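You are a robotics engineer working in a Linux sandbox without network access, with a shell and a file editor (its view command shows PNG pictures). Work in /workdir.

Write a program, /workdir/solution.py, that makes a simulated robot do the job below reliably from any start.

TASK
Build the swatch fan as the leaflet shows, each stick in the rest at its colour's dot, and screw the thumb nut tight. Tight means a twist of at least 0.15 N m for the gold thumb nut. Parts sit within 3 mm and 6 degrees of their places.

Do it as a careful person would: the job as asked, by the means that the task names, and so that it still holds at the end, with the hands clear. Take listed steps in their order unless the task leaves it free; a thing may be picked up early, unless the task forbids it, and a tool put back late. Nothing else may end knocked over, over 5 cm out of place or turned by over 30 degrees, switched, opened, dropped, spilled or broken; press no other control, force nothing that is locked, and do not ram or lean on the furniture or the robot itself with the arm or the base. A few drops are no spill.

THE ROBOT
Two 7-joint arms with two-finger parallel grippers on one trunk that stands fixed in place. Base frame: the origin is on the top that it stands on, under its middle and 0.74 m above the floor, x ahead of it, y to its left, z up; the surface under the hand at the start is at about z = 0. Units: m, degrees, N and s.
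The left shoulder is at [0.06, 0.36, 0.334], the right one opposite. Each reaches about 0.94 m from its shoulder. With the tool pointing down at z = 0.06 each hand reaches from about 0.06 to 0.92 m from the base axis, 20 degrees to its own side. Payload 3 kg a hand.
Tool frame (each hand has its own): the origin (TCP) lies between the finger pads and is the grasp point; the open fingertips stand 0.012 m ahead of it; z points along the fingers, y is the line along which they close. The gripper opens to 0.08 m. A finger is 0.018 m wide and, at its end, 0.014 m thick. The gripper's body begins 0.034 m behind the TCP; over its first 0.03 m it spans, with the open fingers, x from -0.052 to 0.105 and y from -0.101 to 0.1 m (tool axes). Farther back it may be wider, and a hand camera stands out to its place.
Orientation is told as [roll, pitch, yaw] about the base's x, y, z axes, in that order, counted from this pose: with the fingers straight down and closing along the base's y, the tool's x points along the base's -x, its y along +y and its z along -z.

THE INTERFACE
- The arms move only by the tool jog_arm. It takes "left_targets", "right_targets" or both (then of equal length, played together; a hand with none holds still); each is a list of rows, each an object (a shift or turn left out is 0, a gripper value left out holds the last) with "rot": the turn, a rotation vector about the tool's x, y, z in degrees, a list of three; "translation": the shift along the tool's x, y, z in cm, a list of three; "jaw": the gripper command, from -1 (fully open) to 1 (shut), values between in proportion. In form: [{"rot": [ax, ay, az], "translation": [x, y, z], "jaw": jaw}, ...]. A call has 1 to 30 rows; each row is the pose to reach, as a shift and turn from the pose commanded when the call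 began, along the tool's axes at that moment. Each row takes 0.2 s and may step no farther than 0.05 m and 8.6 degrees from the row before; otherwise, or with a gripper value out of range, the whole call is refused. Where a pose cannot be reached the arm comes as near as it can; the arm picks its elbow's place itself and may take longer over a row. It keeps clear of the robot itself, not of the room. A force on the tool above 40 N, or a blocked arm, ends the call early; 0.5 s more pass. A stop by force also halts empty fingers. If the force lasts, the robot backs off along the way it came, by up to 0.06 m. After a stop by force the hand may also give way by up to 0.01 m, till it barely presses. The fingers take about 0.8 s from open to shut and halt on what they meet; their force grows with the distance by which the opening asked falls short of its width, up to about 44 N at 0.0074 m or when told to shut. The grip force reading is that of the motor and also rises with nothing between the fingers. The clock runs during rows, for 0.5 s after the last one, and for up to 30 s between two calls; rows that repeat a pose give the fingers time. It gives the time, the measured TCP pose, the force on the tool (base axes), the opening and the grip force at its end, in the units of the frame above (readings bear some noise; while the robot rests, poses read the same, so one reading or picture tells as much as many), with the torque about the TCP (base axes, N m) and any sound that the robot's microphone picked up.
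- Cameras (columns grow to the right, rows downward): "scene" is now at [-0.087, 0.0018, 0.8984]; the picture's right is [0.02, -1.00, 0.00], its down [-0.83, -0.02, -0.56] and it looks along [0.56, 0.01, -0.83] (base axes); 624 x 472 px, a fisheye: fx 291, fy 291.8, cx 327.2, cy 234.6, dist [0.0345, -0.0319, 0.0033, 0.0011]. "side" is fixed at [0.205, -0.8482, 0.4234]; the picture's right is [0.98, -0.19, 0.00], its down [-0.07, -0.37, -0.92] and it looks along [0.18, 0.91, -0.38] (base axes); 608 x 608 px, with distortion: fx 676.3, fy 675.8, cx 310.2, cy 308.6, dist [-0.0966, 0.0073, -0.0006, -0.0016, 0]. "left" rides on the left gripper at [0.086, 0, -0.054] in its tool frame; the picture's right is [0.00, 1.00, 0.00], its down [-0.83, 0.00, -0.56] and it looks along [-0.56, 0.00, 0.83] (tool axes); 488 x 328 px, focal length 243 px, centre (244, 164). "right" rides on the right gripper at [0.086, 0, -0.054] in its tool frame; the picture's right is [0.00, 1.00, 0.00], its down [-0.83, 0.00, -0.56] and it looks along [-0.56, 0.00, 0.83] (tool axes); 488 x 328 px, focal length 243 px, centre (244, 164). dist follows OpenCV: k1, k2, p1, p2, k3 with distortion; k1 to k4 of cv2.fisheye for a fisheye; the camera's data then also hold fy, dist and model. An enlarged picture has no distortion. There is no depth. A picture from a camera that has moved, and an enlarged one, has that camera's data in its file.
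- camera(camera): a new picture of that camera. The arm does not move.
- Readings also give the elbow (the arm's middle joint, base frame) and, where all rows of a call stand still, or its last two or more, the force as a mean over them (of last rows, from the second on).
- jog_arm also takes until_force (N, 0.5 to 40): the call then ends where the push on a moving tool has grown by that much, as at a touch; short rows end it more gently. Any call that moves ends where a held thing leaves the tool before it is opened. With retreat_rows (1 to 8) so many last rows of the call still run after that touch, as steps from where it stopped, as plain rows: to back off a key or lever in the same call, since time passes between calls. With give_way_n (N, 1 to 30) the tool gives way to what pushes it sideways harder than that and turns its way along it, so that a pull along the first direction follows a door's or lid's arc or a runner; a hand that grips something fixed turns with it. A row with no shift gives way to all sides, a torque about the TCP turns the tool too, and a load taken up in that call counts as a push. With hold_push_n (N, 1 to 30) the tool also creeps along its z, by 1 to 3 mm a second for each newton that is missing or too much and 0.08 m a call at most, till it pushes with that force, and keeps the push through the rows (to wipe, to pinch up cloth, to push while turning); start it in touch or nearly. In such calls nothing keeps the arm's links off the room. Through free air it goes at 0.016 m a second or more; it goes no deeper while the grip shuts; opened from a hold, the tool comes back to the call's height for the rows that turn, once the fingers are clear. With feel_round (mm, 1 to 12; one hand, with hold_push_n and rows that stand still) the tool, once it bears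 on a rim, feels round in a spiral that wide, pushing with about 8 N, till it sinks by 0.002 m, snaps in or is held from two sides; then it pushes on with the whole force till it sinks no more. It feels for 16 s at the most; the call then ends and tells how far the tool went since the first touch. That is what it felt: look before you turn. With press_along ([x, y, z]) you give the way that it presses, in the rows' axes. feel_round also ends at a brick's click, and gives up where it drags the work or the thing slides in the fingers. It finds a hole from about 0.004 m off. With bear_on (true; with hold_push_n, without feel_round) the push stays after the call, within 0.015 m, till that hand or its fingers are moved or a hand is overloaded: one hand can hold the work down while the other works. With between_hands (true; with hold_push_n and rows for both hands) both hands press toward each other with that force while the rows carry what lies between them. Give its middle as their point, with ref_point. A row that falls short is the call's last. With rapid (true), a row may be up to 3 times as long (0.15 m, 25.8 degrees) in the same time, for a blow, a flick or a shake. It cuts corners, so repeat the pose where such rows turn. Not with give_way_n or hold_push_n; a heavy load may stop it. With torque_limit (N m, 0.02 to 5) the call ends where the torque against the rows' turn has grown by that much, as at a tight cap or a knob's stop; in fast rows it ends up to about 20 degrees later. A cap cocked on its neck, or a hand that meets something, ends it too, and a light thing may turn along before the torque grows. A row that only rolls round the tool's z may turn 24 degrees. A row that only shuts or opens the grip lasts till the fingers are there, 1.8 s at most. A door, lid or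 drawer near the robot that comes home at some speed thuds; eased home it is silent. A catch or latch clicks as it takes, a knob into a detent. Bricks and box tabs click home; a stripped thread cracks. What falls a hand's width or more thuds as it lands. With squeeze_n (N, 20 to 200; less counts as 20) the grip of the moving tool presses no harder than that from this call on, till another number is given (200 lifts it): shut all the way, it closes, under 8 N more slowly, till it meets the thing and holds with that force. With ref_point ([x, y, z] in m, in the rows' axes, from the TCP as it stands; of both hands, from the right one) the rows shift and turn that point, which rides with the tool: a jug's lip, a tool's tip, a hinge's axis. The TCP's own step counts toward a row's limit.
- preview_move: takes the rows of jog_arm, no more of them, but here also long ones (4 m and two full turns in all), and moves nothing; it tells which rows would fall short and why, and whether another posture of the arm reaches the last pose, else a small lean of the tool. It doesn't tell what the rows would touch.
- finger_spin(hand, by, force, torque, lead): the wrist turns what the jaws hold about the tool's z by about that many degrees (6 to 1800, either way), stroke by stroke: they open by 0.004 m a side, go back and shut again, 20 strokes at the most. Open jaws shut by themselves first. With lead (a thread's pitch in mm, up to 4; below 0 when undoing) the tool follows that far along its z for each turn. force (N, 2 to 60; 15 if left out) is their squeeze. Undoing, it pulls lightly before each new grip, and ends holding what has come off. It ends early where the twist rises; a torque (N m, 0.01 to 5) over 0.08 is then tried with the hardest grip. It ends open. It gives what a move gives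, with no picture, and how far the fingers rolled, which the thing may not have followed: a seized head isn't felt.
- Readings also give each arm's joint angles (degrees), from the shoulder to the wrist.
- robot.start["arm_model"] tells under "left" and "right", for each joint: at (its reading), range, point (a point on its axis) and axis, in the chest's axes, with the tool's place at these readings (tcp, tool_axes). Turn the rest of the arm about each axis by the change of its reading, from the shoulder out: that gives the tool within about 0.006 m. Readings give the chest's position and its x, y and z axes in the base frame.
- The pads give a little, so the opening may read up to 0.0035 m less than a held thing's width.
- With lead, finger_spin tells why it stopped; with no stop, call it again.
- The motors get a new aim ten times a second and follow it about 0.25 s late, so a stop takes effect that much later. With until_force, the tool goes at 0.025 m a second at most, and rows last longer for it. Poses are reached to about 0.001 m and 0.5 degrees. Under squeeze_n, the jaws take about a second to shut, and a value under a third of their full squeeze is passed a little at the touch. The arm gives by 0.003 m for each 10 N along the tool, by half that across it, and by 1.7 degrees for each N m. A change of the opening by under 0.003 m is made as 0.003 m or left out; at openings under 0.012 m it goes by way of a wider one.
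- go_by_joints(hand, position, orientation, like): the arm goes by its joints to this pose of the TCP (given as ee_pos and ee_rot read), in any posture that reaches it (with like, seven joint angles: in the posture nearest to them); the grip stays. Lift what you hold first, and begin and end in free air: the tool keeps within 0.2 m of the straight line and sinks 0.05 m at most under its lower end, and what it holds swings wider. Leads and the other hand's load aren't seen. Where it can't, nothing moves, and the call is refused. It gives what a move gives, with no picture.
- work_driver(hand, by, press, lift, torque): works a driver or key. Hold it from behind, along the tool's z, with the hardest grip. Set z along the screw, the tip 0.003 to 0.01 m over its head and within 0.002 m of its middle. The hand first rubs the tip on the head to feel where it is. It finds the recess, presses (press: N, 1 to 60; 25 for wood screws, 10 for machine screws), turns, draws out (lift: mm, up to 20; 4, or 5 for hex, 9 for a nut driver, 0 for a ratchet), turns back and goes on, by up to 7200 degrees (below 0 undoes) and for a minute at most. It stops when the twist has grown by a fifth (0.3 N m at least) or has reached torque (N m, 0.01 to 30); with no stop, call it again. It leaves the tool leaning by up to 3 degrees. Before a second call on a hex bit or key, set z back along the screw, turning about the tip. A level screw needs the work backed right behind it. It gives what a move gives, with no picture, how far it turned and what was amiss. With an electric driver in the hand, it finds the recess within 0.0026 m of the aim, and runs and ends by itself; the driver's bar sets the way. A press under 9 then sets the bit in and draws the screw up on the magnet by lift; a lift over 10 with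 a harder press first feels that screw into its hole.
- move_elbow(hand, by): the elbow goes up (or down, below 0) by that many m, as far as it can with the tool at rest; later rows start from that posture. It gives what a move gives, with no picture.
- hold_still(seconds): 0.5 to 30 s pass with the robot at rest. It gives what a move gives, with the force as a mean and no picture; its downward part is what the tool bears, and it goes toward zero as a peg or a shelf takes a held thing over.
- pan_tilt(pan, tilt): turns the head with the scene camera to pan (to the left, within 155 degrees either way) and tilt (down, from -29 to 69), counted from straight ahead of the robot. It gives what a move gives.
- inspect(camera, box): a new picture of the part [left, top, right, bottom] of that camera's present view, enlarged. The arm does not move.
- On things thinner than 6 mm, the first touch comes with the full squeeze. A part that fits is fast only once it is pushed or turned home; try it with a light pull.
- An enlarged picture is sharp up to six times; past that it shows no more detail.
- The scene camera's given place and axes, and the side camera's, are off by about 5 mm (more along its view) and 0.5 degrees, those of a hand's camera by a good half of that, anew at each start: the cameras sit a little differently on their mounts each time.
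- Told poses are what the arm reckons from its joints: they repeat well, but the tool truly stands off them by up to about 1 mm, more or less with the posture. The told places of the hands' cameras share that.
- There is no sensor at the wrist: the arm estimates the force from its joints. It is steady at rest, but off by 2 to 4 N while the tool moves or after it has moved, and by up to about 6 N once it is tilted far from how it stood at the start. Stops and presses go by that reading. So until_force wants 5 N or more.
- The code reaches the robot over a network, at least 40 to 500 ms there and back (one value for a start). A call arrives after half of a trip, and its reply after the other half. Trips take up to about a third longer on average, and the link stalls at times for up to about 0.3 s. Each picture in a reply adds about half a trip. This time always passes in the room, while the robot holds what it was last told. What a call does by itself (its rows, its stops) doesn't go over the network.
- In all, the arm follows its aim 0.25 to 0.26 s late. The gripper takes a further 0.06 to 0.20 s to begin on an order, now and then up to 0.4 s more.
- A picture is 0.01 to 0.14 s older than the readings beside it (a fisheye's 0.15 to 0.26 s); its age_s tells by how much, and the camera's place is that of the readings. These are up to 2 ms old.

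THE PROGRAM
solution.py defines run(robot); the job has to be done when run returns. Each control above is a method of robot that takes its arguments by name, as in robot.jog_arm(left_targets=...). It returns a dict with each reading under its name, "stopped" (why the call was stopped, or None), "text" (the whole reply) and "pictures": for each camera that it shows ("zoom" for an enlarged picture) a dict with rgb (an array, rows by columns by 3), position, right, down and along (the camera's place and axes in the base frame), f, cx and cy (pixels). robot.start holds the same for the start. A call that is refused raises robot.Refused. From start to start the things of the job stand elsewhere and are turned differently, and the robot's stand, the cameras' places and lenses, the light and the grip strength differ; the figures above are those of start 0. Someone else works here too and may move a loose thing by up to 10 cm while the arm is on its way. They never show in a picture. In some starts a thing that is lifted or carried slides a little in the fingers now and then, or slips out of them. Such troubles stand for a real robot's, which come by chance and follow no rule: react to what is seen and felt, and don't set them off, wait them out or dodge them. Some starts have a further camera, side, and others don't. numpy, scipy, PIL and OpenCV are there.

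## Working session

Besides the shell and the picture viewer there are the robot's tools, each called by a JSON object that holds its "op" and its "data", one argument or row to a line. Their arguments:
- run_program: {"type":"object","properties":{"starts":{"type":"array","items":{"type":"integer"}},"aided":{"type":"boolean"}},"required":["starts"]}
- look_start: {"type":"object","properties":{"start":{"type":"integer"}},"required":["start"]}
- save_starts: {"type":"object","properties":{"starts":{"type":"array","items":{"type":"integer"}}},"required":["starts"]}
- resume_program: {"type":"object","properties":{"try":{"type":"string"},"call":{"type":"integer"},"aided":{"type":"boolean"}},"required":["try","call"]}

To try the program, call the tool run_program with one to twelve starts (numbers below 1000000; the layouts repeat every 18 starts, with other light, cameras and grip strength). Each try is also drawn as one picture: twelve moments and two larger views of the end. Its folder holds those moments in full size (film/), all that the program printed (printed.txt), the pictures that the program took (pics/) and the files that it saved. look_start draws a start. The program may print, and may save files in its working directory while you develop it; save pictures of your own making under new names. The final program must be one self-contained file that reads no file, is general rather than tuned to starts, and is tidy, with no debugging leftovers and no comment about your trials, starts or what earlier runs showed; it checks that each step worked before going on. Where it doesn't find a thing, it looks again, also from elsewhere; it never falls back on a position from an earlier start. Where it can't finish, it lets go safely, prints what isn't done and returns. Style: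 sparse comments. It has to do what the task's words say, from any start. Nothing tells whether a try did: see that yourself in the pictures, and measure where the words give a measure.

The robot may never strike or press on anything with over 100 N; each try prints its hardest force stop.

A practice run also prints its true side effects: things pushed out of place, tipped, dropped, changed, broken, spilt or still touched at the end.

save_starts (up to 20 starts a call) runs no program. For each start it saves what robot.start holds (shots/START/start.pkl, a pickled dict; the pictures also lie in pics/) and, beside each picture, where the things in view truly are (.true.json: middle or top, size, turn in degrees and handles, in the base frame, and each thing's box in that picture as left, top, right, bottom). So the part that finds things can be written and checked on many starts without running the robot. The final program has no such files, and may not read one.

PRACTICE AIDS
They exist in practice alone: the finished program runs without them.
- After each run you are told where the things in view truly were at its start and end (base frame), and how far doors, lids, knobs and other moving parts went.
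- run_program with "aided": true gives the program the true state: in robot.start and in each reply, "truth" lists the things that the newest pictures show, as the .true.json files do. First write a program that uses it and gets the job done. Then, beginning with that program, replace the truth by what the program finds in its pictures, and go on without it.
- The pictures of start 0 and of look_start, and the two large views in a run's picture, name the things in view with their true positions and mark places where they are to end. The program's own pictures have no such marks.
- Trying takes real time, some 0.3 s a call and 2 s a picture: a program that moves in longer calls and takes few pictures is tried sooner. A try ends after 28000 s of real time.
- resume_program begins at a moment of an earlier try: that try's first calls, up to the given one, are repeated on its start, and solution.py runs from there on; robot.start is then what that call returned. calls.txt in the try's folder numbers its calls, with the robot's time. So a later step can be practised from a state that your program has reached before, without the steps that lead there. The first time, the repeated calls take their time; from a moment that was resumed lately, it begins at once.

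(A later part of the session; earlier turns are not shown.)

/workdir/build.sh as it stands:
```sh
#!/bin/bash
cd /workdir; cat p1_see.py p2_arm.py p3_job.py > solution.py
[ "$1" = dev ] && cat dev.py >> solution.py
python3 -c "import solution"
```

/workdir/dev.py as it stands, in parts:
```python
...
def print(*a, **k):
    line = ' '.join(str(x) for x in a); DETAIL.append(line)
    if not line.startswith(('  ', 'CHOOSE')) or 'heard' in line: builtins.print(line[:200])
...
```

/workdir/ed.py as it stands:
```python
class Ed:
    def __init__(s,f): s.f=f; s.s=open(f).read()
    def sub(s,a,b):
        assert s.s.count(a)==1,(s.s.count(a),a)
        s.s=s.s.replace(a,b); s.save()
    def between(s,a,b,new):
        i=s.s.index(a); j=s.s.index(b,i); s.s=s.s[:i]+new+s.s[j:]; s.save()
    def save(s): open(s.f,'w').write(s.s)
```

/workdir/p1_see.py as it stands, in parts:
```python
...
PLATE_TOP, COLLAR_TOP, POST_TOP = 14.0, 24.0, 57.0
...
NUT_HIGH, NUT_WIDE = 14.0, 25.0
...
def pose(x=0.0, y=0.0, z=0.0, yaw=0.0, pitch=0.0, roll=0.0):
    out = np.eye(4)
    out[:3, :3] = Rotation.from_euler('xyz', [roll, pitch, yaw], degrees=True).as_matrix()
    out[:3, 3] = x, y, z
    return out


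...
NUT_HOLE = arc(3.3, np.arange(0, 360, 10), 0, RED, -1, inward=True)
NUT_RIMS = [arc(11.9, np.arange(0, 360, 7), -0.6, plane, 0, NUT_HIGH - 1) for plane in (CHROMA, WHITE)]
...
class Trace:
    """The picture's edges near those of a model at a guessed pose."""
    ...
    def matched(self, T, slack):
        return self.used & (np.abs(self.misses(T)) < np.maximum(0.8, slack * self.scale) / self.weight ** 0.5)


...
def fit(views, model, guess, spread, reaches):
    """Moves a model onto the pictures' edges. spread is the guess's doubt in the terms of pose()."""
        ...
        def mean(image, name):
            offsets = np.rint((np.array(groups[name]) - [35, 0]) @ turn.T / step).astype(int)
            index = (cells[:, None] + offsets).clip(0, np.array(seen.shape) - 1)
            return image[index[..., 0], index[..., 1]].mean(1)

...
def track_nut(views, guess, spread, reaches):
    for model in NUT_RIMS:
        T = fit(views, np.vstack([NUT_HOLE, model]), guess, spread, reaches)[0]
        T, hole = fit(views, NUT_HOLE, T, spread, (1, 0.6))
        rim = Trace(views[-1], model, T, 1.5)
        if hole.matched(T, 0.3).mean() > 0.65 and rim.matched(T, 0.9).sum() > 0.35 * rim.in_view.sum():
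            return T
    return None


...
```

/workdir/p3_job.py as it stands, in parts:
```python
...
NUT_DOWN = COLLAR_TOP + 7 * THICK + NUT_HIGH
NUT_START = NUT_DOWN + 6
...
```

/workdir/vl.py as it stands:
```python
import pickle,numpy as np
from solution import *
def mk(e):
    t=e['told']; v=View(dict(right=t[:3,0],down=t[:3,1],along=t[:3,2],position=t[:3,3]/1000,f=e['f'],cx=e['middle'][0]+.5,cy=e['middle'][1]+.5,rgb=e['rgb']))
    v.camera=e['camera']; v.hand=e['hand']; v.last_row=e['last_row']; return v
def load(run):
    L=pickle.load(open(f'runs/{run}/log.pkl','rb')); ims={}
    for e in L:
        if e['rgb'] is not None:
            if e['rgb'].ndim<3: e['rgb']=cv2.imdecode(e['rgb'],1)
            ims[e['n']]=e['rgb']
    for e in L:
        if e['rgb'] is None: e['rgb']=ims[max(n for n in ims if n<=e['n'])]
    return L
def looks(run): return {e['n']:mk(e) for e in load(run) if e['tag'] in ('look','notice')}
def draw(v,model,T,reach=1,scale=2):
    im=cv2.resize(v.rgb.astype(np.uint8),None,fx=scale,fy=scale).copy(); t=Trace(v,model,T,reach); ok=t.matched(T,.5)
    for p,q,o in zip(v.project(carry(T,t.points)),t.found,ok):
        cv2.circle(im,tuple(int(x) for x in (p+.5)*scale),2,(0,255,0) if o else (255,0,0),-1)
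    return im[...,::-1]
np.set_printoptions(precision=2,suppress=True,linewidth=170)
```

View /workdir/a.png

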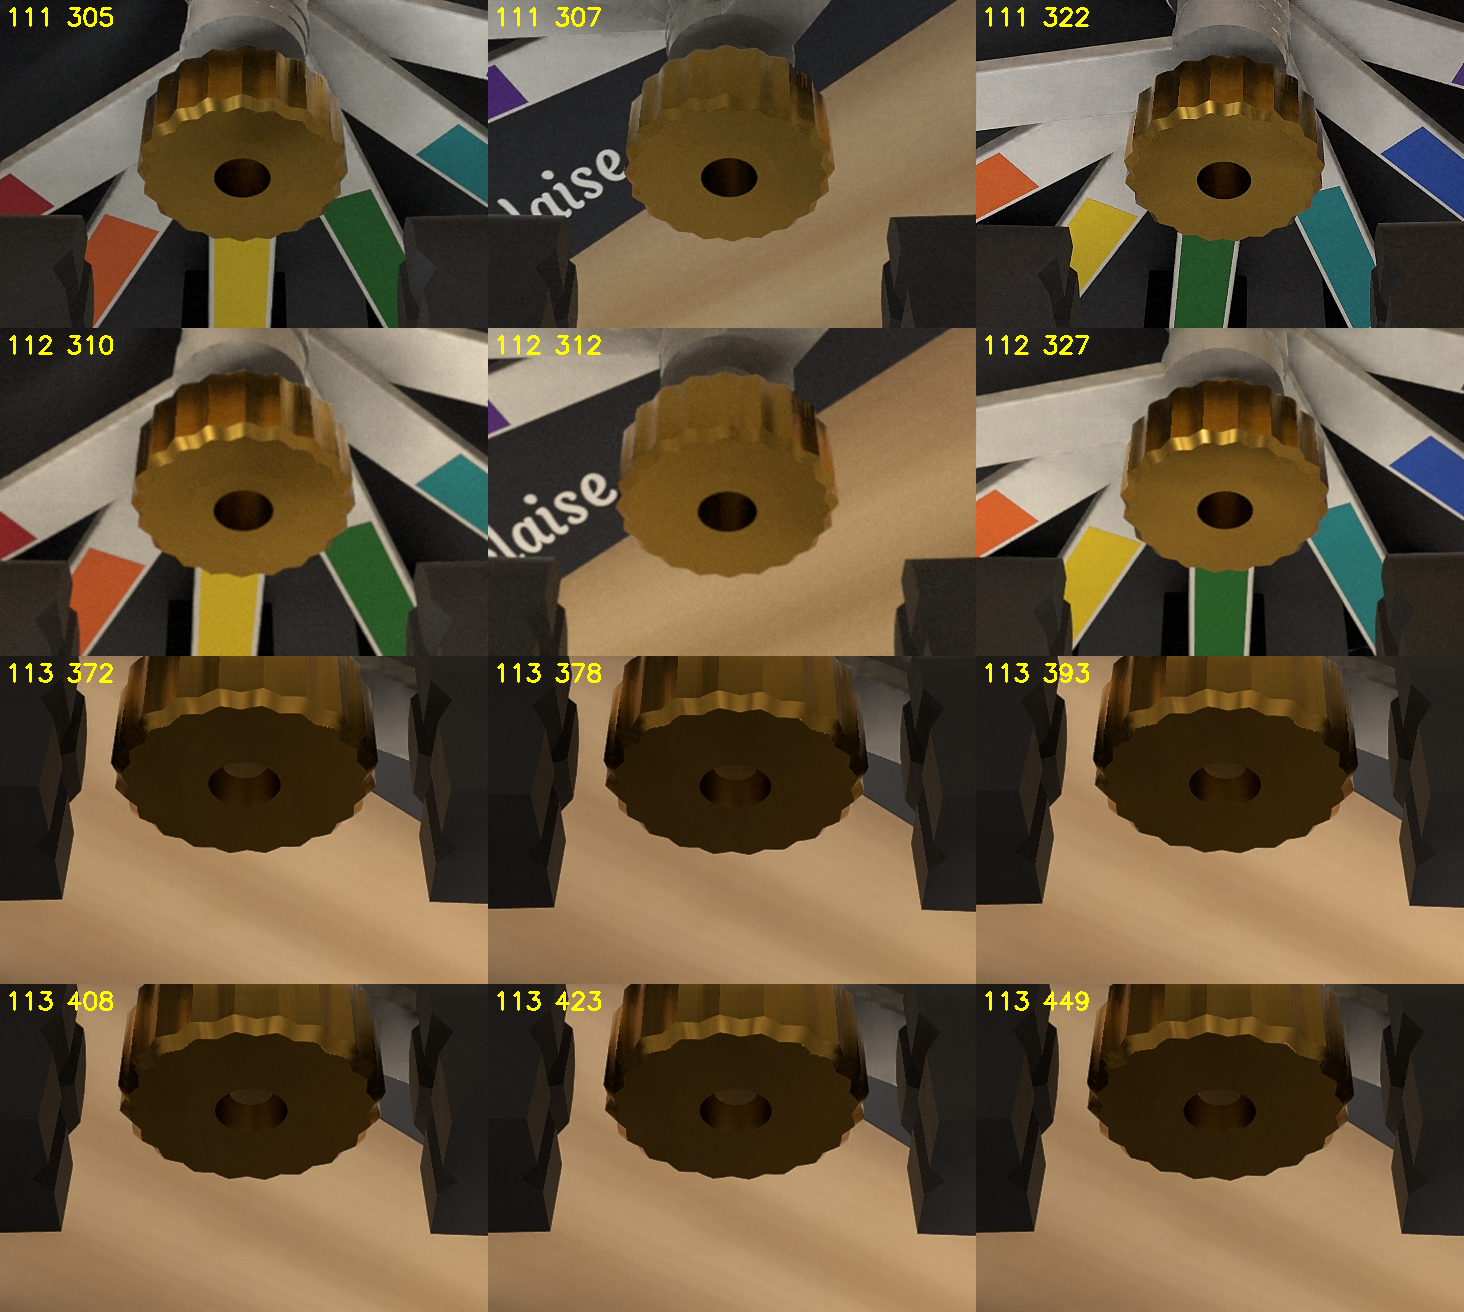

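```bash
cd /workdir; cat > an31.py <<'EOF'
from vl import *
def diag(views,guess,spread=(0.6,0.6,2,0,0,0),reaches=(3,2)):
    out=[]
    for model in NUT_RIMS:
        T = fit(views, np.vstack([NUT_HOLE, model]), guess, spread, reaches)[0]
        T, hole = fit(views, NUT_HOLE, T, spread, (1, 0.6))
        rim = Trace(views[-1], model, T, 1.5)
        out.append((T[:3,3].round(2).tolist(),round(hole.matched(T,0.3).mean(),2),round(rim.matched(T,.9).sum()/rim.in_view.sum(),2)))
    return out
for run,cases in (('040_start111',((305,307),(320,322))),('040_start112',((310,312),(325,327))),('040_start113',((372,),(378,),(393,),(408,),(423,),(449,)))):
    E=load(run); L=looks(run)
    for ns in cases:
        S=[e['T'] for e in E if e['tag']=='stand' and e['n']<ns[0]][-1]
        z=64 if len(ns)==2 else 59
        V=[L[n] for n in ns]
        print(run,ns,'both',diag(V,pose(*S[:2,3],z)))
        if len(ns)>1:
            for v in V: print('      one',diag([v],pose(*S[:2,3],z)))
EOF
python3 an31.py | sed 's/np.float64//g'
```

```text
040_start111 (305, 307) both [([262.13, -46.78, 64.2], (0.33), (0.62)), ([262.13, -46.78, 64.2], (0.33), (0.9))]
040_start111 (320, 322) both [([262.71, -47.09, 64.03], (1.0), (0.87)), ([262.71, -47.09, 64.03], (1.0), (0.96))]
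040_start112 (310, 312) both [([281.3, -55.16, 64.86], (0.36), (0.54)), ([281.3, -55.16, 64.86], (0.36), (0.88))]
040_start112 (325, 327) both [([280.74, -54.37, 64.22], (1.0), (0.83)), ([280.74, -54.37, 64.22], (1.0), (0.92))]
040_start113 (372,) both [([269.32, 120.99, 59.06], (0.61), (1.0)), ([269.34, 121.01, 59.08], (0.61), (1.0))]
040_start113 (378,) both [([269.38, 121.18, 58.86], (0.61), (1.0)), ([269.4, 121.19, 58.87], (0.61), (1.0))]
040_start113 (393,) both [([269.23, 121.12, 58.73], (0.61), (0.96)), ([269.26, 121.14, 58.75], (0.61), (1.0))]
040_start113 (408,) both [([269.31, 121.08, 58.92], (0.61), (1.0)), ([269.31, 121.08, 58.92], (0.61), (1.0))]
040_start113 (423,) both [([268.98, 121.25, 58.83], (0.61), (1.0)), ([269.01, 121.27, 58.86], (0.61), (1.0))]
040_start113 (449,) both [([268.87, 121.43, 58.77], (0.61), (1.0)), ([268.88, 121.44, 58.78], (0.61), (1.0))]
```

```bash
cd /workdir; cat > an32.py <<'EOF'
from vl import *
import glob,re,pickle
def diag(views,guess,spread=(0.6,0.6,2,0,0,0),reaches=(3,2)):
    out=[]
    for model in NUT_RIMS:
        T = fit(views, np.vstack([NUT_HOLE, model]), guess, spread, reaches)[0]
        T, hole = fit(views, NUT_HOLE, T, spread, (1, 0.6))
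        rim = Trace(views[-1], model, T, 1.5); wide=Trace(views[-1],NUT_HOLE,T,1)
        out.append((T[2,3],hole.matched(T,0.3).mean(),wide.matched(T,0.7).mean(),rim.matched(T,.9).sum()/rim.in_view.sum()))
    return out
R=[]
for d in sorted(glob.glob('runs/040_*')+glob.glob('runs/023_*')+glob.glob('runs/035_*')):
    run=d[5:]; E=load(run); L={e['n']:mk(e) for e in E if e['tag']=='look'}
    post=None; k=0
    for l in open(d+'/detail.txt'):
        m=re.match(r'   stand (\d+) \[(.*)\]',l)
        if m: post=np.array(m[2].split(),float)[:2]
        m=re.match(r'   nut on post (\d+) (.*)',l)
        if not m: continue
        n=int(m[1]); two=n-2 in L and L[n-2].f>500
        r=None if m[2]=='None' else np.array(m[2].strip('[]').split(),float)
        V=[L[n-2],L[n]] if two else [L[n]]; k+=1
        if two or r is None or k%3==0:
            R.append((run,n,two,None if r is None else r[2],[diag(V,pose(*post,z)) for z in (NUT_DOWN + 3, NUT_START, NUT_DOWN, POST_TOP + NUT_HIGH)]))
        if two and r is not None: post=post+r[:2]
    del E,L
pickle.dump(R,open('nutdiag.pkl','wb'))
for run,n,two,z,D in R:
    if z is None or two: print(run,n,two,z,' | '.join(' '.join('%.1f:%.2f/%.2f/%.2f'%x for x in d[1:]) for d in D))
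EOF
timeout 570 python3 an32.py
```

```text
023_start19 339 True 64.0 64.0:0.22/0.61/0.88 | 64.0:0.22/0.61/0.88 | 55.8:0.19/0.28/0.30 | 70.7:0.11/0.14/0.37
023_start20 322 True 64.48 64.5:1.00/1.00/0.87 | 64.5:1.00/1.00/0.87 | 56.2:0.14/0.19/0.32 | 71.0:0.14/0.22/0.50
023_start26 313 True 64.07 64.1:1.00/1.00/0.85 | 64.1:1.00/1.00/0.85 | 56.0:0.22/0.28/0.33 | 70.5:0.22/0.33/0.33
023_start27 330 True 65.29 65.3:1.00/1.00/0.87 | 65.3:1.00/1.00/0.87 | 57.1:0.14/0.14/0.17 | 71.7:0.00/0.00/0.52
023_start28 322 True 63.85 63.9:1.00/1.00/0.83 | 63.9:1.00/1.00/0.83 | 58.8:0.08/0.17/0.54 | 70.2:0.17/0.22/0.65
023_start35 343 True None 64.3:0.17/0.44/0.83 | 64.2:0.17/0.42/0.85 | 57.5:0.25/0.28/0.57 | 71.3:0.19/0.33/0.63
023_start35 352 True 64.3 64.3:0.28/0.89/0.90 | 64.3:0.28/0.89/0.90 | 57.2:0.19/0.39/0.63 | 71.2:0.14/0.25/0.75
023_start35 431 False None 63.2:0.28/0.44/0.43 | 64.1:0.28/0.33/0.69 | 59.1:0.67/0.78/0.97 | 71.9:0.33/0.50/0.74
023_start35 445 True 58.25 58.3:0.97/0.94/0.93 | 64.0:0.22/0.25/0.27 | 58.3:0.94/0.94/0.93 | 70.3:0.00/0.00/0.40
023_start7 320 True 63.94 64.0:1.00/1.00/0.92 | 64.0:1.00/1.00/0.90 | 58.5:0.11/0.14/0.59 | 70.3:0.25/0.36/0.60
035_start15 708 True None 62.5:0.00/0.00/0.23 | 64.4:0.00/0.00/0.13 | 57.6:0.17/0.22/0.17 | 69.7:0.00/0.00/0.12
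035_start15 738 True None 62.5:0.14/0.19/0.46 | 62.8:0.14/0.19/0.40 | 59.6:0.25/0.31/0.35 | 68.8:0.50/0.67/0.44
035_start15 757 True None 62.8:0.00/0.00/0.21 | 64.3:0.00/0.00/0.12 | 58.5:0.14/0.22/0.17 | 69.5:0.00/0.00/0.15
035_start15 776 True None 62.4:0.14/0.19/0.42 | 62.6:0.14/0.19/0.44 | 61.4:0.14/0.19/0.44 | 70.3:0.19/0.39/0.33
035_start15 795 True None 63.0:0.00/0.00/0.19 | 64.0:0.00/0.00/0.17 | 58.8:0.17/0.22/0.12 | 69.5:0.00/0.00/0.13
035_start15 814 True None 62.6:0.14/0.19/0.44 | 62.9:0.14/0.19/0.44 | 59.5:0.22/0.19/0.44 | 69.2:0.44/0.64/0.38
035_start15 833 True None 62.7:0.00/0.00/0.17 | 64.8:0.00/0.00/0.12 | 57.3:0.11/0.14/0.18 | 69.3:0.00/0.00/0.15
035_start15 852 True None 62.6:0.14/0.19/0.44 | 62.6:0.14/0.19/0.44 | 59.5:0.17/0.19/0.38 | 68.7:0.44/0.64/0.38
035_start15 871 True None 62.9:0.00/0.00/0.15 | 64.5:0.00/0.00/0.04 | 56.8:0.11/0.14/0.19 | 69.4:0.00/0.00/0.12
035_start15 890 True None 62.4:0.14/0.19/0.46 | 62.9:0.14/0.19/0.48 | 60.3:0.17/0.19/0.40 | 68.4:0.50/0.61/0.38
035_start15 909 True None 63.2:0.00/0.00/0.15 | 63.4:0.00/0.00/0.19 | 58.4:0.17/0.22/0.17 | 69.7:0.00/0.00/0.12
035_start15 928 True None 62.6:0.14/0.19/0.40 | 62.9:0.14/0.19/0.38 | 59.9:0.19/0.25/0.36 | 71.6:0.03/0.03/0.23
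035_start15 947 True None 63.1:0.00/0.00/0.19 | 64.6:0.00/0.00/0.10 | 57.4:0.11/0.17/0.19 | 69.9:0.00/0.00/0.13
035_start5 929 True None 61.8:0.28/0.33/0.63 | 65.1:0.11/0.22/0.62 | 57.1:0.25/0.42/0.61 | 70.9:0.28/0.56/0.52
035_start5 974 True None 62.0:0.11/0.11/0.62 | 64.8:0.17/0.25/0.63 | 57.3:0.28/0.53/0.60 | 70.5:0.28/0.58/0.52
035_start5 1000 True None 61.7:0.11/0.19/0.54 | 65.3:0.19/0.39/0.63 | 57.8:0.39/0.42/0.49 | 70.6:0.22/0.44/0.62
035_start5 1028 True None 61.4:0.03/0.03/0.63 | 65.6:0.42/0.44/0.40 | 58.1:0.22/0.36/0.46 | 71.5:0.28/0.47/0.56
035_start5 1046 True None 60.5:0.17/0.28/0.57 | 65.6:0.22/0.28/0.52 | 57.8:0.31/0.50/0.65 | 70.6:0.33/0.56/0.62
035_start5 1070 True None 60.6:0.00/0.00/0.23 | 64.3:0.00/0.00/0.13 | 58.7:0.17/0.25/0.10 | 71.4:0.00/0.00/0.29
035_start5 1093 True None 60.8:0.08/0.11/0.65 | 64.8:0.11/0.31/0.54 | 58.1:0.44/0.50/0.68 | 70.2:0.33/0.53/0.50
035_start5 1117 True None 60.6:0.00/0.00/0.25 | 64.4:0.00/0.00/0.12 | 57.4:0.19/0.22/0.16 | 72.1:0.00/0.00/0.19
035_start5 1140 True None 62.1:0.17/0.14/0.50 | 64.9:0.08/0.19/0.65 | 57.1:0.28/0.44/0.62 | 70.6:0.25/0.47/0.60
035_start5 1164 True None 61.3:0.00/0.00/0.23 | 64.9:0.00/0.00/0.17 | 58.2:0.17/0.22/0.07 | 71.9:0.00/0.00/0.19
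035_start5 1198 True None 62.0:0.11/0.33/0.56 | 65.1:0.25/0.36/0.54 | 58.0:0.28/0.44/0.60 | 70.5:0.25/0.44/0.54
035_start5 1223 True None 60.5:0.00/0.00/0.31 | 63.3:0.00/0.00/0.23 | 58.8:0.19/0.31/0.14 | 71.3:0.00/0.00/0.27
035_start5 1259 True None 61.4:0.08/0.25/0.63 | 65.3:0.19/0.33/0.50 | 58.2:0.33/0.44/0.64 | 69.9:0.42/0.67/0.54
035_start5 1278 True None 61.2:0.00/0.00/0.21 | 62.9:0.00/0.00/0.17 | 59.3:0.19/0.25/0.09 | 71.9:0.00/0.00/0.23
035_start5 1309 True None 62.6:0.06/0.14/0.65 | 65.1:0.14/0.31/0.56 | 57.8:0.25/0.44/0.50 | 69.7:0.44/0.72/0.44
035_start5 1335 True None 61.3:0.00/0.00/0.21 | 63.6:0.00/0.00/0.19 | 58.8:0.19/0.19/0.07 | 71.5:0.00/0.00/0.27
035_start6 783 True None 61.6:0.17/0.25/0.29 | 63.6:0.03/0.03/0.25 | 60.3:0.22/0.36/0.31 | 70.3:0.03/0.03/0.29
035_start6 829 True None 60.4:0.14/0.17/0.31 | 64.9:0.06/0.06/0.35 | 60.3:0.11/0.17/0.31 | 71.0:0.00/0.00/0.17
035_start6 860 True None 61.6:0.03/0.03/0.31 | 63.7:0.00/0.03/0.25 | 60.6:0.25/0.36/0.21 | 70.3:0.00/0.00/0.35
035_start6 894 True None 60.3:0.08/0.19/0.25 | 65.5:0.06/0.06/0.23 | 60.4:0.11/0.14/0.29 | 72.2:0.00/0.00/0.13
035_start6 929 True None 61.9:0.28/0.33/0.27 | 65.2:0.00/0.00/0.27 | 60.0:0.19/0.31/0.29 | 70.7:0.00/0.00/0.15
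035_start6 974 True None 60.3:0.11/0.17/0.29 | 65.3:0.03/0.00/0.17 | 59.9:0.17/0.14/0.29 | 70.9:0.00/0.00/0.19
035_start6 1014 True None 61.2:0.03/0.03/0.27 | 66.2:0.00/0.00/0.29 | 59.9:0.22/0.33/0.27 | 70.9:0.00/0.00/0.21
035_start6 1059 True None 61.2:0.08/0.22/0.27 | 65.5:0.06/0.06/0.17 | 61.2:0.08/0.19/0.25 | 72.1:0.00/0.00/0.13
035_start6 1099 True None 60.8:0.03/0.11/0.31 | 63.4:0.03/0.03/0.25 | 60.1:0.17/0.42/0.27 | 70.3:0.00/0.00/0.29
035_start6 1140 True None 60.5:0.08/0.11/0.19 | 65.3:0.03/0.03/0.19 | 60.1:0.08/0.14/0.25 | 71.2:0.06/0.08/0.13
035_start6 1180 True None 62.2:0.03/0.03/0.37 | 63.7:0.00/0.03/0.27 | 61.3:0.19/0.33/0.29 | 70.3:0.00/0.00/0.21
035_start6 1226 True None 60.9:0.08/0.17/0.25 | 64.1:0.03/0.08/0.15 | 60.6:0.14/0.19/0.29 | 71.0:0.00/0.00/0.15
035_start6 1270 True None 61.2:0.03/0.03/0.33 | 64.3:0.06/0.03/0.31 | 60.6:0.14/0.25/0.27 | 70.5:0.00/0.00/0.21
035_start6 1311 True None 60.4:0.11/0.14/0.23 | 65.6:0.03/0.03/0.35 | 61.9:0.14/0.22/0.27 | 71.0:0.00/0.03/0.12
035_start6 1352 True None 61.5:0.17/0.39/0.19 | 64.3:0.03/0.03/0.33 | 59.2:0.17/0.22/0.24 | 70.9:0.00/0.00/0.21
035_start7 654 True None 62.2:0.19/0.22/0.67 | 64.8:0.22/0.36/0.71 | 57.5:0.31/0.47/0.53 | 70.5:0.28/0.39/0.62
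035_start7 743 True None 59.6:0.11/0.19/0.25 | 63.5:0.00/0.00/0.23 | 59.7:0.11/0.19/0.25 | 70.6:0.00/0.00/0.21
035_start7 825 True None 61.5:0.11/0.19/0.58 | 65.7:0.25/0.25/0.63 | 58.2:0.44/0.56/0.54 | 71.2:0.39/0.42/0.65
035_start7 914 True None 59.9:0.08/0.14/0.25 | 62.8:0.00/0.00/0.19 | 59.9:0.08/0.14/0.25 | 68.9:0.00/0.00/0.17
035_start7 996 True None 62.6:0.22/0.44/0.52 | 66.1:0.22/0.39/0.63 | 57.9:0.36/0.42/0.50 | 70.1:0.28/0.44/0.60
035_start7 1085 True None 61.6:0.00/0.00/0.23 | 62.7:0.00/0.00/0.25 | 59.5:0.11/0.17/0.20 | 68.9:0.00/0.00/0.21
035_start7 1169 True None 62.1:0.33/0.47/0.63 | 64.6:0.31/0.33/0.71 | 60.3:0.17/0.42/0.62 | 70.1:0.25/0.33/0.60
035_start7 1258 True None 60.5:0.00/0.00/0.19 | 62.8:0.00/0.00/0.23 | 59.3:0.11/0.22/0.18 | 68.7:0.00/0.00/0.21
035_start7 1340 True None 62.4:0.28/0.44/0.73 | 64.7:0.19/0.31/0.60 | 57.8:0.39/0.56/0.50 | 71.2:0.25/0.44/0.60
035_start7 1429 True None 60.5:0.00/0.00/0.25 | 63.0:0.00/0.00/0.21 | 59.4:0.14/0.17/0.17 | 70.8:0.00/0.00/0.21
035_start7 1512 True None 62.3:0.03/0.17/0.60 | 65.2:0.25/0.28/0.69 | 55.9:0.31/0.47/0.41 | 71.3:0.22/0.50/0.63
035_start7 1602 True None 61.1:0.00/0.00/0.21 | 62.5:0.00/0.00/0.21 | 59.5:0.11/0.19/0.21 | 68.9:0.00/0.00/0.17
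035_start7 1685 True None 62.7:0.33/0.33/0.62 | 64.7:0.19/0.33/0.60 | 59.9:0.25/0.31/0.73 | 71.0:0.33/0.33/0.67
040_start108 291 True None 62.6:0.00/0.00/0.19 | 63.5:0.00/0.00/0.12 | 57.6:0.17/0.19/0.22 | 69.3:0.00/0.00/0.12
040_start108 333 True None 61.9:0.08/0.11/0.42 | 63.8:0.17/0.22/0.37 | 61.7:0.06/0.11/0.48 | 70.2:0.19/0.31/0.38
040_start108 373 True None 62.5:0.00/0.00/0.19 | 63.0:0.00/0.00/0.15 | 57.9:0.08/0.14/0.23 | 69.6:0.00/0.00/0.13
040_start108 413 True 63.92 63.9:1.00/1.00/0.87 | 63.9:1.00/1.00/0.87 | 56.3:0.14/0.25/0.46 | 68.5:0.00/0.00/0.54
040_start109 314 True 63.67 63.7:0.28/1.00/0.88 | 63.7:1.00/1.00/0.98 | 57.3:0.31/0.44/0.49 | 71.8:0.11/0.25/0.58
040_start110 313 True 64.2 64.2:1.00/1.00/0.87 | 64.2:1.00/1.00/0.87 | 56.2:0.14/0.28/0.38 | 70.1:0.11/0.14/0.58
040_start111 307 True None 64.2:0.33/1.00/0.90 | 64.2:0.33/1.00/0.90 | 57.2:0.03/0.17/0.49 | 70.6:0.25/0.33/0.60
040_start111 322 True 64.04 64.0:1.00/1.00/0.96 | 64.0:1.00/1.00/0.96 | 56.9:0.14/0.39/0.69 | 69.5:0.19/0.17/0.60
040_start112 312 True None 64.9:0.36/1.00/0.88 | 64.9:0.36/1.00/0.88 | 56.7:0.25/0.47/0.47 | 71.0:0.25/0.42/0.60
040_start112 327 True 64.22 64.2:1.00/1.00/0.92 | 64.2:1.00/1.00/0.92 | 56.2:0.39/0.50/0.40 | 69.4:0.03/0.08/0.52
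040_start113 305 True 64.34 64.3:1.00/1.00/0.90 | 64.3:1.00/1.00/0.90 | 55.5:0.17/0.25/0.34 | 69.8:0.00/0.00/0.52
040_start113 378 False None 63.5:0.19/0.31/0.24 | 63.5:0.19/0.31/0.24 | 58.9:0.61/0.61/1.00 | 72.4:0.00/0.00/0.58
040_start113 386 True 58.42 58.4:0.86/0.86/1.00 | 64.4:0.11/0.19/0.44 | 58.4:0.86/0.86/1.00 | 71.1:0.39/0.67/0.52
040_start113 393 False None 63.2:0.22/0.31/0.22 | 63.4:0.22/0.31/0.22 | 58.7:0.61/0.61/1.00 | 72.2:0.00/0.00/0.57
040_start113 401 True 58.44 58.4:0.83/0.86/0.95 | 62.3:0.00/0.00/0.58 | 58.4:0.83/0.86/0.95 | 70.9:0.33/0.69/0.52
040_start113 408 False None 63.3:0.22/0.31/0.22 | 63.4:0.22/0.31/0.22 | 58.9:0.61/0.61/1.00 | 72.2:0.00/0.00/0.60
040_start113 416 True 58.22 59.5:0.11/0.25/0.62 | 64.5:0.11/0.31/0.38 | 58.2:0.83/0.83/0.98 | 71.1:0.39/0.69/0.58
040_start113 423 False None 63.4:0.19/0.31/0.22 | 63.5:0.19/0.31/0.22 | 58.8:0.61/0.64/1.00 | 72.3:0.00/0.00/0.55
040_start113 431 True 58.13 59.5:0.08/0.19/0.58 | 64.0:0.11/0.14/0.48 | 58.1:0.72/0.92/1.00 | 70.8:0.44/0.64/0.54
040_start113 449 False None 63.2:0.22/0.33/0.22 | 63.3:0.22/0.33/0.22 | 58.7:0.61/0.61/1.00 | 72.2:0.00/0.00/0.59
040_start113 464 True 58.18 58.5:0.94/0.97/0.93 | 65.2:0.22/0.28/0.31 | 58.2:0.92/0.97/0.93 | 71.0:0.00/0.00/0.46
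040_start114 318 True 64.04 64.0:1.00/1.00/0.92 | 64.0:1.00/1.00/0.92 | 64.0:1.00/1.00/0.92 | 70.3:0.14/0.19/0.29
040_start115 317 True 63.94 63.9:1.00/1.00/0.98 | 63.9:1.00/1.00/0.98 | 59.8:0.11/0.72/0.58 | 70.3:0.22/0.25/0.50
040_start116 324 True 64.13 64.1:1.00/1.00/0.87 | 64.1:1.00/1.00/0.87 | 55.9:0.25/0.28/0.41 | 70.6:0.22/0.33/0.29
```

```bash
cd /workdir; cat > e.py <<'EOF'
from ed import Ed
e=Ed('p1_see.py')
e.sub('''        if hole.matched(T, 0.3).mean() > 0.65 and rim.matched(T, 0.9).sum() > 0.35 * rim.in_view.sum():
''','''        share = rim.matched(T, 0.9).sum() / max(rim.in_view.sum(), len(model) / 2)
        if share > (0.35 if hole.matched(T, 0.3).mean() > 0.65 else 0.8):
''')
EOF
python3 e.py; ./build.sh; cat nutdrops.py; sed -n '/TEST DROP nut/,$p' runs/035_start5/detail.txt | sed 's/ {.*//' | grep -v "notice\|  stand\|strokes\|twist\|on post" | cut -c1-200 | head -60
```

```text
# ================================================================ dev: nut drops only
PER_STICK = 0
def _run(robot):
    j = Job(robot)
    for arm in j.arms:
        arm.rise(HIGH); arm.move(arm.rest, 35)
    fails = 0
    while NDROP['nut'] < 7 and fails < 5:
        try:
            j.take_nut()
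            if 'nut' in j.strayed:
                j.put_back(); fails = 0
            else:
                let_go(j, pose(*j.places['stand'][:2, 3], 100, j.plan_setting(j.holder)[1]))
        except (Trouble, robot.Refused) as e:
            if 'test' not in str(e): print('trouble:', e); fails += 1
            with suppress(Trouble, robot.Refused): j.recover()
            if 'found' in str(e): fails += 3
TEST DROP nut call 912 0.93 [279.  97. 115.  56.]
nut: let go for the test
CHOOSE nut right 240
   nut 950 [276.4  103.33  58.97] in hand [-16.18  -2.67 -56.31]
   nut 952 [276.24 103.22  58.71] in hand [  0.18   0.18 -26.54]
   nut 954 [276.36 103.71  59.  ] in hand [-0.3   0.08 -1.  ]
   pinch 956 24.2 24.1
  # 961 jog_arm right 1693.1 [0.2952, -0.0901, 0.0232] [0.0, 0.0, 1.2]  F [0.6, -1.0, -0.6] 0.0242 24.3 stopped in row 16 (right hand): the force on the tool changed by as much as was asked; the comma
put back 963
CHOOSE nut right 150
   nut 981 [295.26 -90.2   22.11] in hand [ -0.32  -0.29 -92.69]
   nut 983 [295.96 -90.47  23.34] in hand [ -1.12   0.   -25.15]
   nut 985 [295.35 -90.27  22.23] in hand [ 0.3   0.27 -2.47]
   pinch 987 24.1 23.8
TEST DROP nut call 990 0.11 [296. -69. 113. -16.]
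nut: let go for the test
CHOOSE nut right 100
   nut 1018 [298.59 -52.75  21.76] in hand [ -0.43  -0.17 -93.76]
   nut 1020 [297.36 -48.34  13.88] in hand [  4.74   0.05 -33.82]
nut: the nut lies too near another thing for this hold
CHOOSE nut right 90
   nut 1034 [297.71 -52.71  21.85] in hand [ -4.69  -0.49 -93.36]
   nut 1036 [297.28 -48.3   13.88] in hand [  4.57   0.54 -34.35]
   nut 1038 [296.99 -44.62  11.67] in hand [ 3.53  0.16 -3.36]
nut: the fingers did not get round the nut
CHOOSE nut right 80
   nut 1052 [296.59 -53.18  23.28] in hand [ -8.57  -0.92 -91.93]
   nut 1054 [297.21 -47.97  13.46] in hand [  5.19  -0.06 -35.72]
  # 1055 jog_arm right 1866.4 [0.2971, -0.0492, 0.0202] [-0.2, -0.1, 79.9]  F [0.6, 0.2, -0.3] 0.034 0.1 stopped in row 17 (right hand): the force on the tool changed by as much as was asked; the comm
   nut 1056 [297.37 -45.18  11.82] in hand [ 3.4   0.35 -8.66]
nut: the fingers did not get round the nut
CHOOSE nut right 100
   nut 1081 [298.35 -52.62  22.23] in hand [ -7.24   0.3  -92.67]
   nut 1083 [297.45 -48.15  13.74] in hand [  4.65  -0.18 -34.75]
   nut 1085 [296.75 -44.75  11.4 ] in hand [ 3.12  0.46 -3.17]
nut: the fingers did not get round the nut
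CHOOSE nut right 80
   nut 1099 [296.36 -53.12  23.13] in hand [ -8.61  -1.06 -91.83]
   nut 1101 [297.06 -47.97  13.46] in hand [  5.22   0.41 -36.04]
  # 1102 jog_arm right 1963.4 [0.2966, -0.0492, 0.0203] [-0.1, -0.1, 80.1]  F [0.9, -0.6, -0.2] 0.034 0.0 stopped in row 18 (right hand): the force on the tool changed by as much as was asked; the com
   nut 1103 [297.47 -45.83  11.84] in hand [ 3.2  -0.21 -8.22]
nut: the fingers did not get round the nut
CHOOSE nut right 90
   nut 1128 [297.55 -52.38  21.87] in hand [ -6.14   0.04 -93.5 ]
   nut 1130 [297.25 -47.67  13.87] in hand [  5.25   0.85 -34.51]
   nut 1132 [297.23 -45.25  12.02] in hand [ 2.95  0.48 -3.36]
nut: the fingers did not get round the nut
CHOOSE nut right 100
   nut 1146 [298.43 -52.33  22.41] in hand [ -8.01  -0.1  -92.96]
   nut 1148 [297.21 -47.42  13.03] in hand [  4.57  -0.25 -35.15]
   nut 1150 [296.85 -44.66  11.47] in hand [ 2.94  0.23 -2.69]
nut: the fingers did not get round the nut
CHOOSE nut right 90
   nut 1175 [297.61 -52.56  22.48] in hand [ -7.11  -0.62 -92.37]
   nut 1177 [297.19 -46.82  12.47] in hand [  6.76   0.49 -35.92]
   nut 1179 [297.08 -45.24  12.03] in hand [ 2.29  0.37 -1.69]
   pinch 1181 24.2 23.9
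put back 1187
CHOOSE nut right 40
   nut 1205 [292.61 -94.91  29.49] in hand [ -4.8   -2.56 -85.79]
```

```bash
cd /workdir && ls && wc -l p1_see.py p2_arm.py p3_job.py dev.py solution.py && cat build.sh && awk 'length>120 {print FILENAME": "FNR": "length}' p1_see.py p2_arm.py p3_job.py
```

```text
a.png
an1.py
an10.py
an11.py
an12.py
an13.py
an14.py
an15.py
an16.py
an17.py
an18.py
an19.py
an2.py
an20.py
an21.py
an22.py
an23.py
an24.py
an25.py
an26.py
an27.py
an28.py
an28.txt
an29.py
an3.py
an30.py
an31.py
an32.py
an4.py
an5.py
an6.py
an7.py
an8.py
an9.py
b.png
ba.pkl
ba2.pkl
brief.sh
build.sh
det.sh
dev.py
drops.py
e.py
ed.py
ed1.py
errs.py
exp1.py
kin.py
kin_core.py
lay.py
lib0.py
m0.png
m1.png
m2.png
mkresume.py
mont.py
nutdiag.pkl
nutdrops.py
p1_see.py
p1_v21.bak
p1_v23.bak
p1_v29.bak
p1_v35.bak
p2_arm.py
p2_v21.bak
p2_v23.bak
p2_v29.bak
p2_v35.bak
p3_job.py
p3_proto.py
p3_v21.bak
p3_v23.bak
p3_v29.bak
p3_v35.bak
pics
runs
sheet.py
shots
solution.py
start0
t1.py
t2.py
vl.py
   437 p1_see.py
   199 p2_arm.py
   793 p3_job.py
    69 dev.py
  1429 solution.py
  2927 total
#!/bin/bash
cd /workdir; cat p1_see.py p2_arm.py p3_job.py > solution.py
[ "$1" = dev ] && cat dev.py >> solution.py
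python3 -c "import solution"
p1_see.py: 434: 121
p3_job.py: 108: 122
p3_job.py: 301: 123
p3_job.py: 745: 121
```

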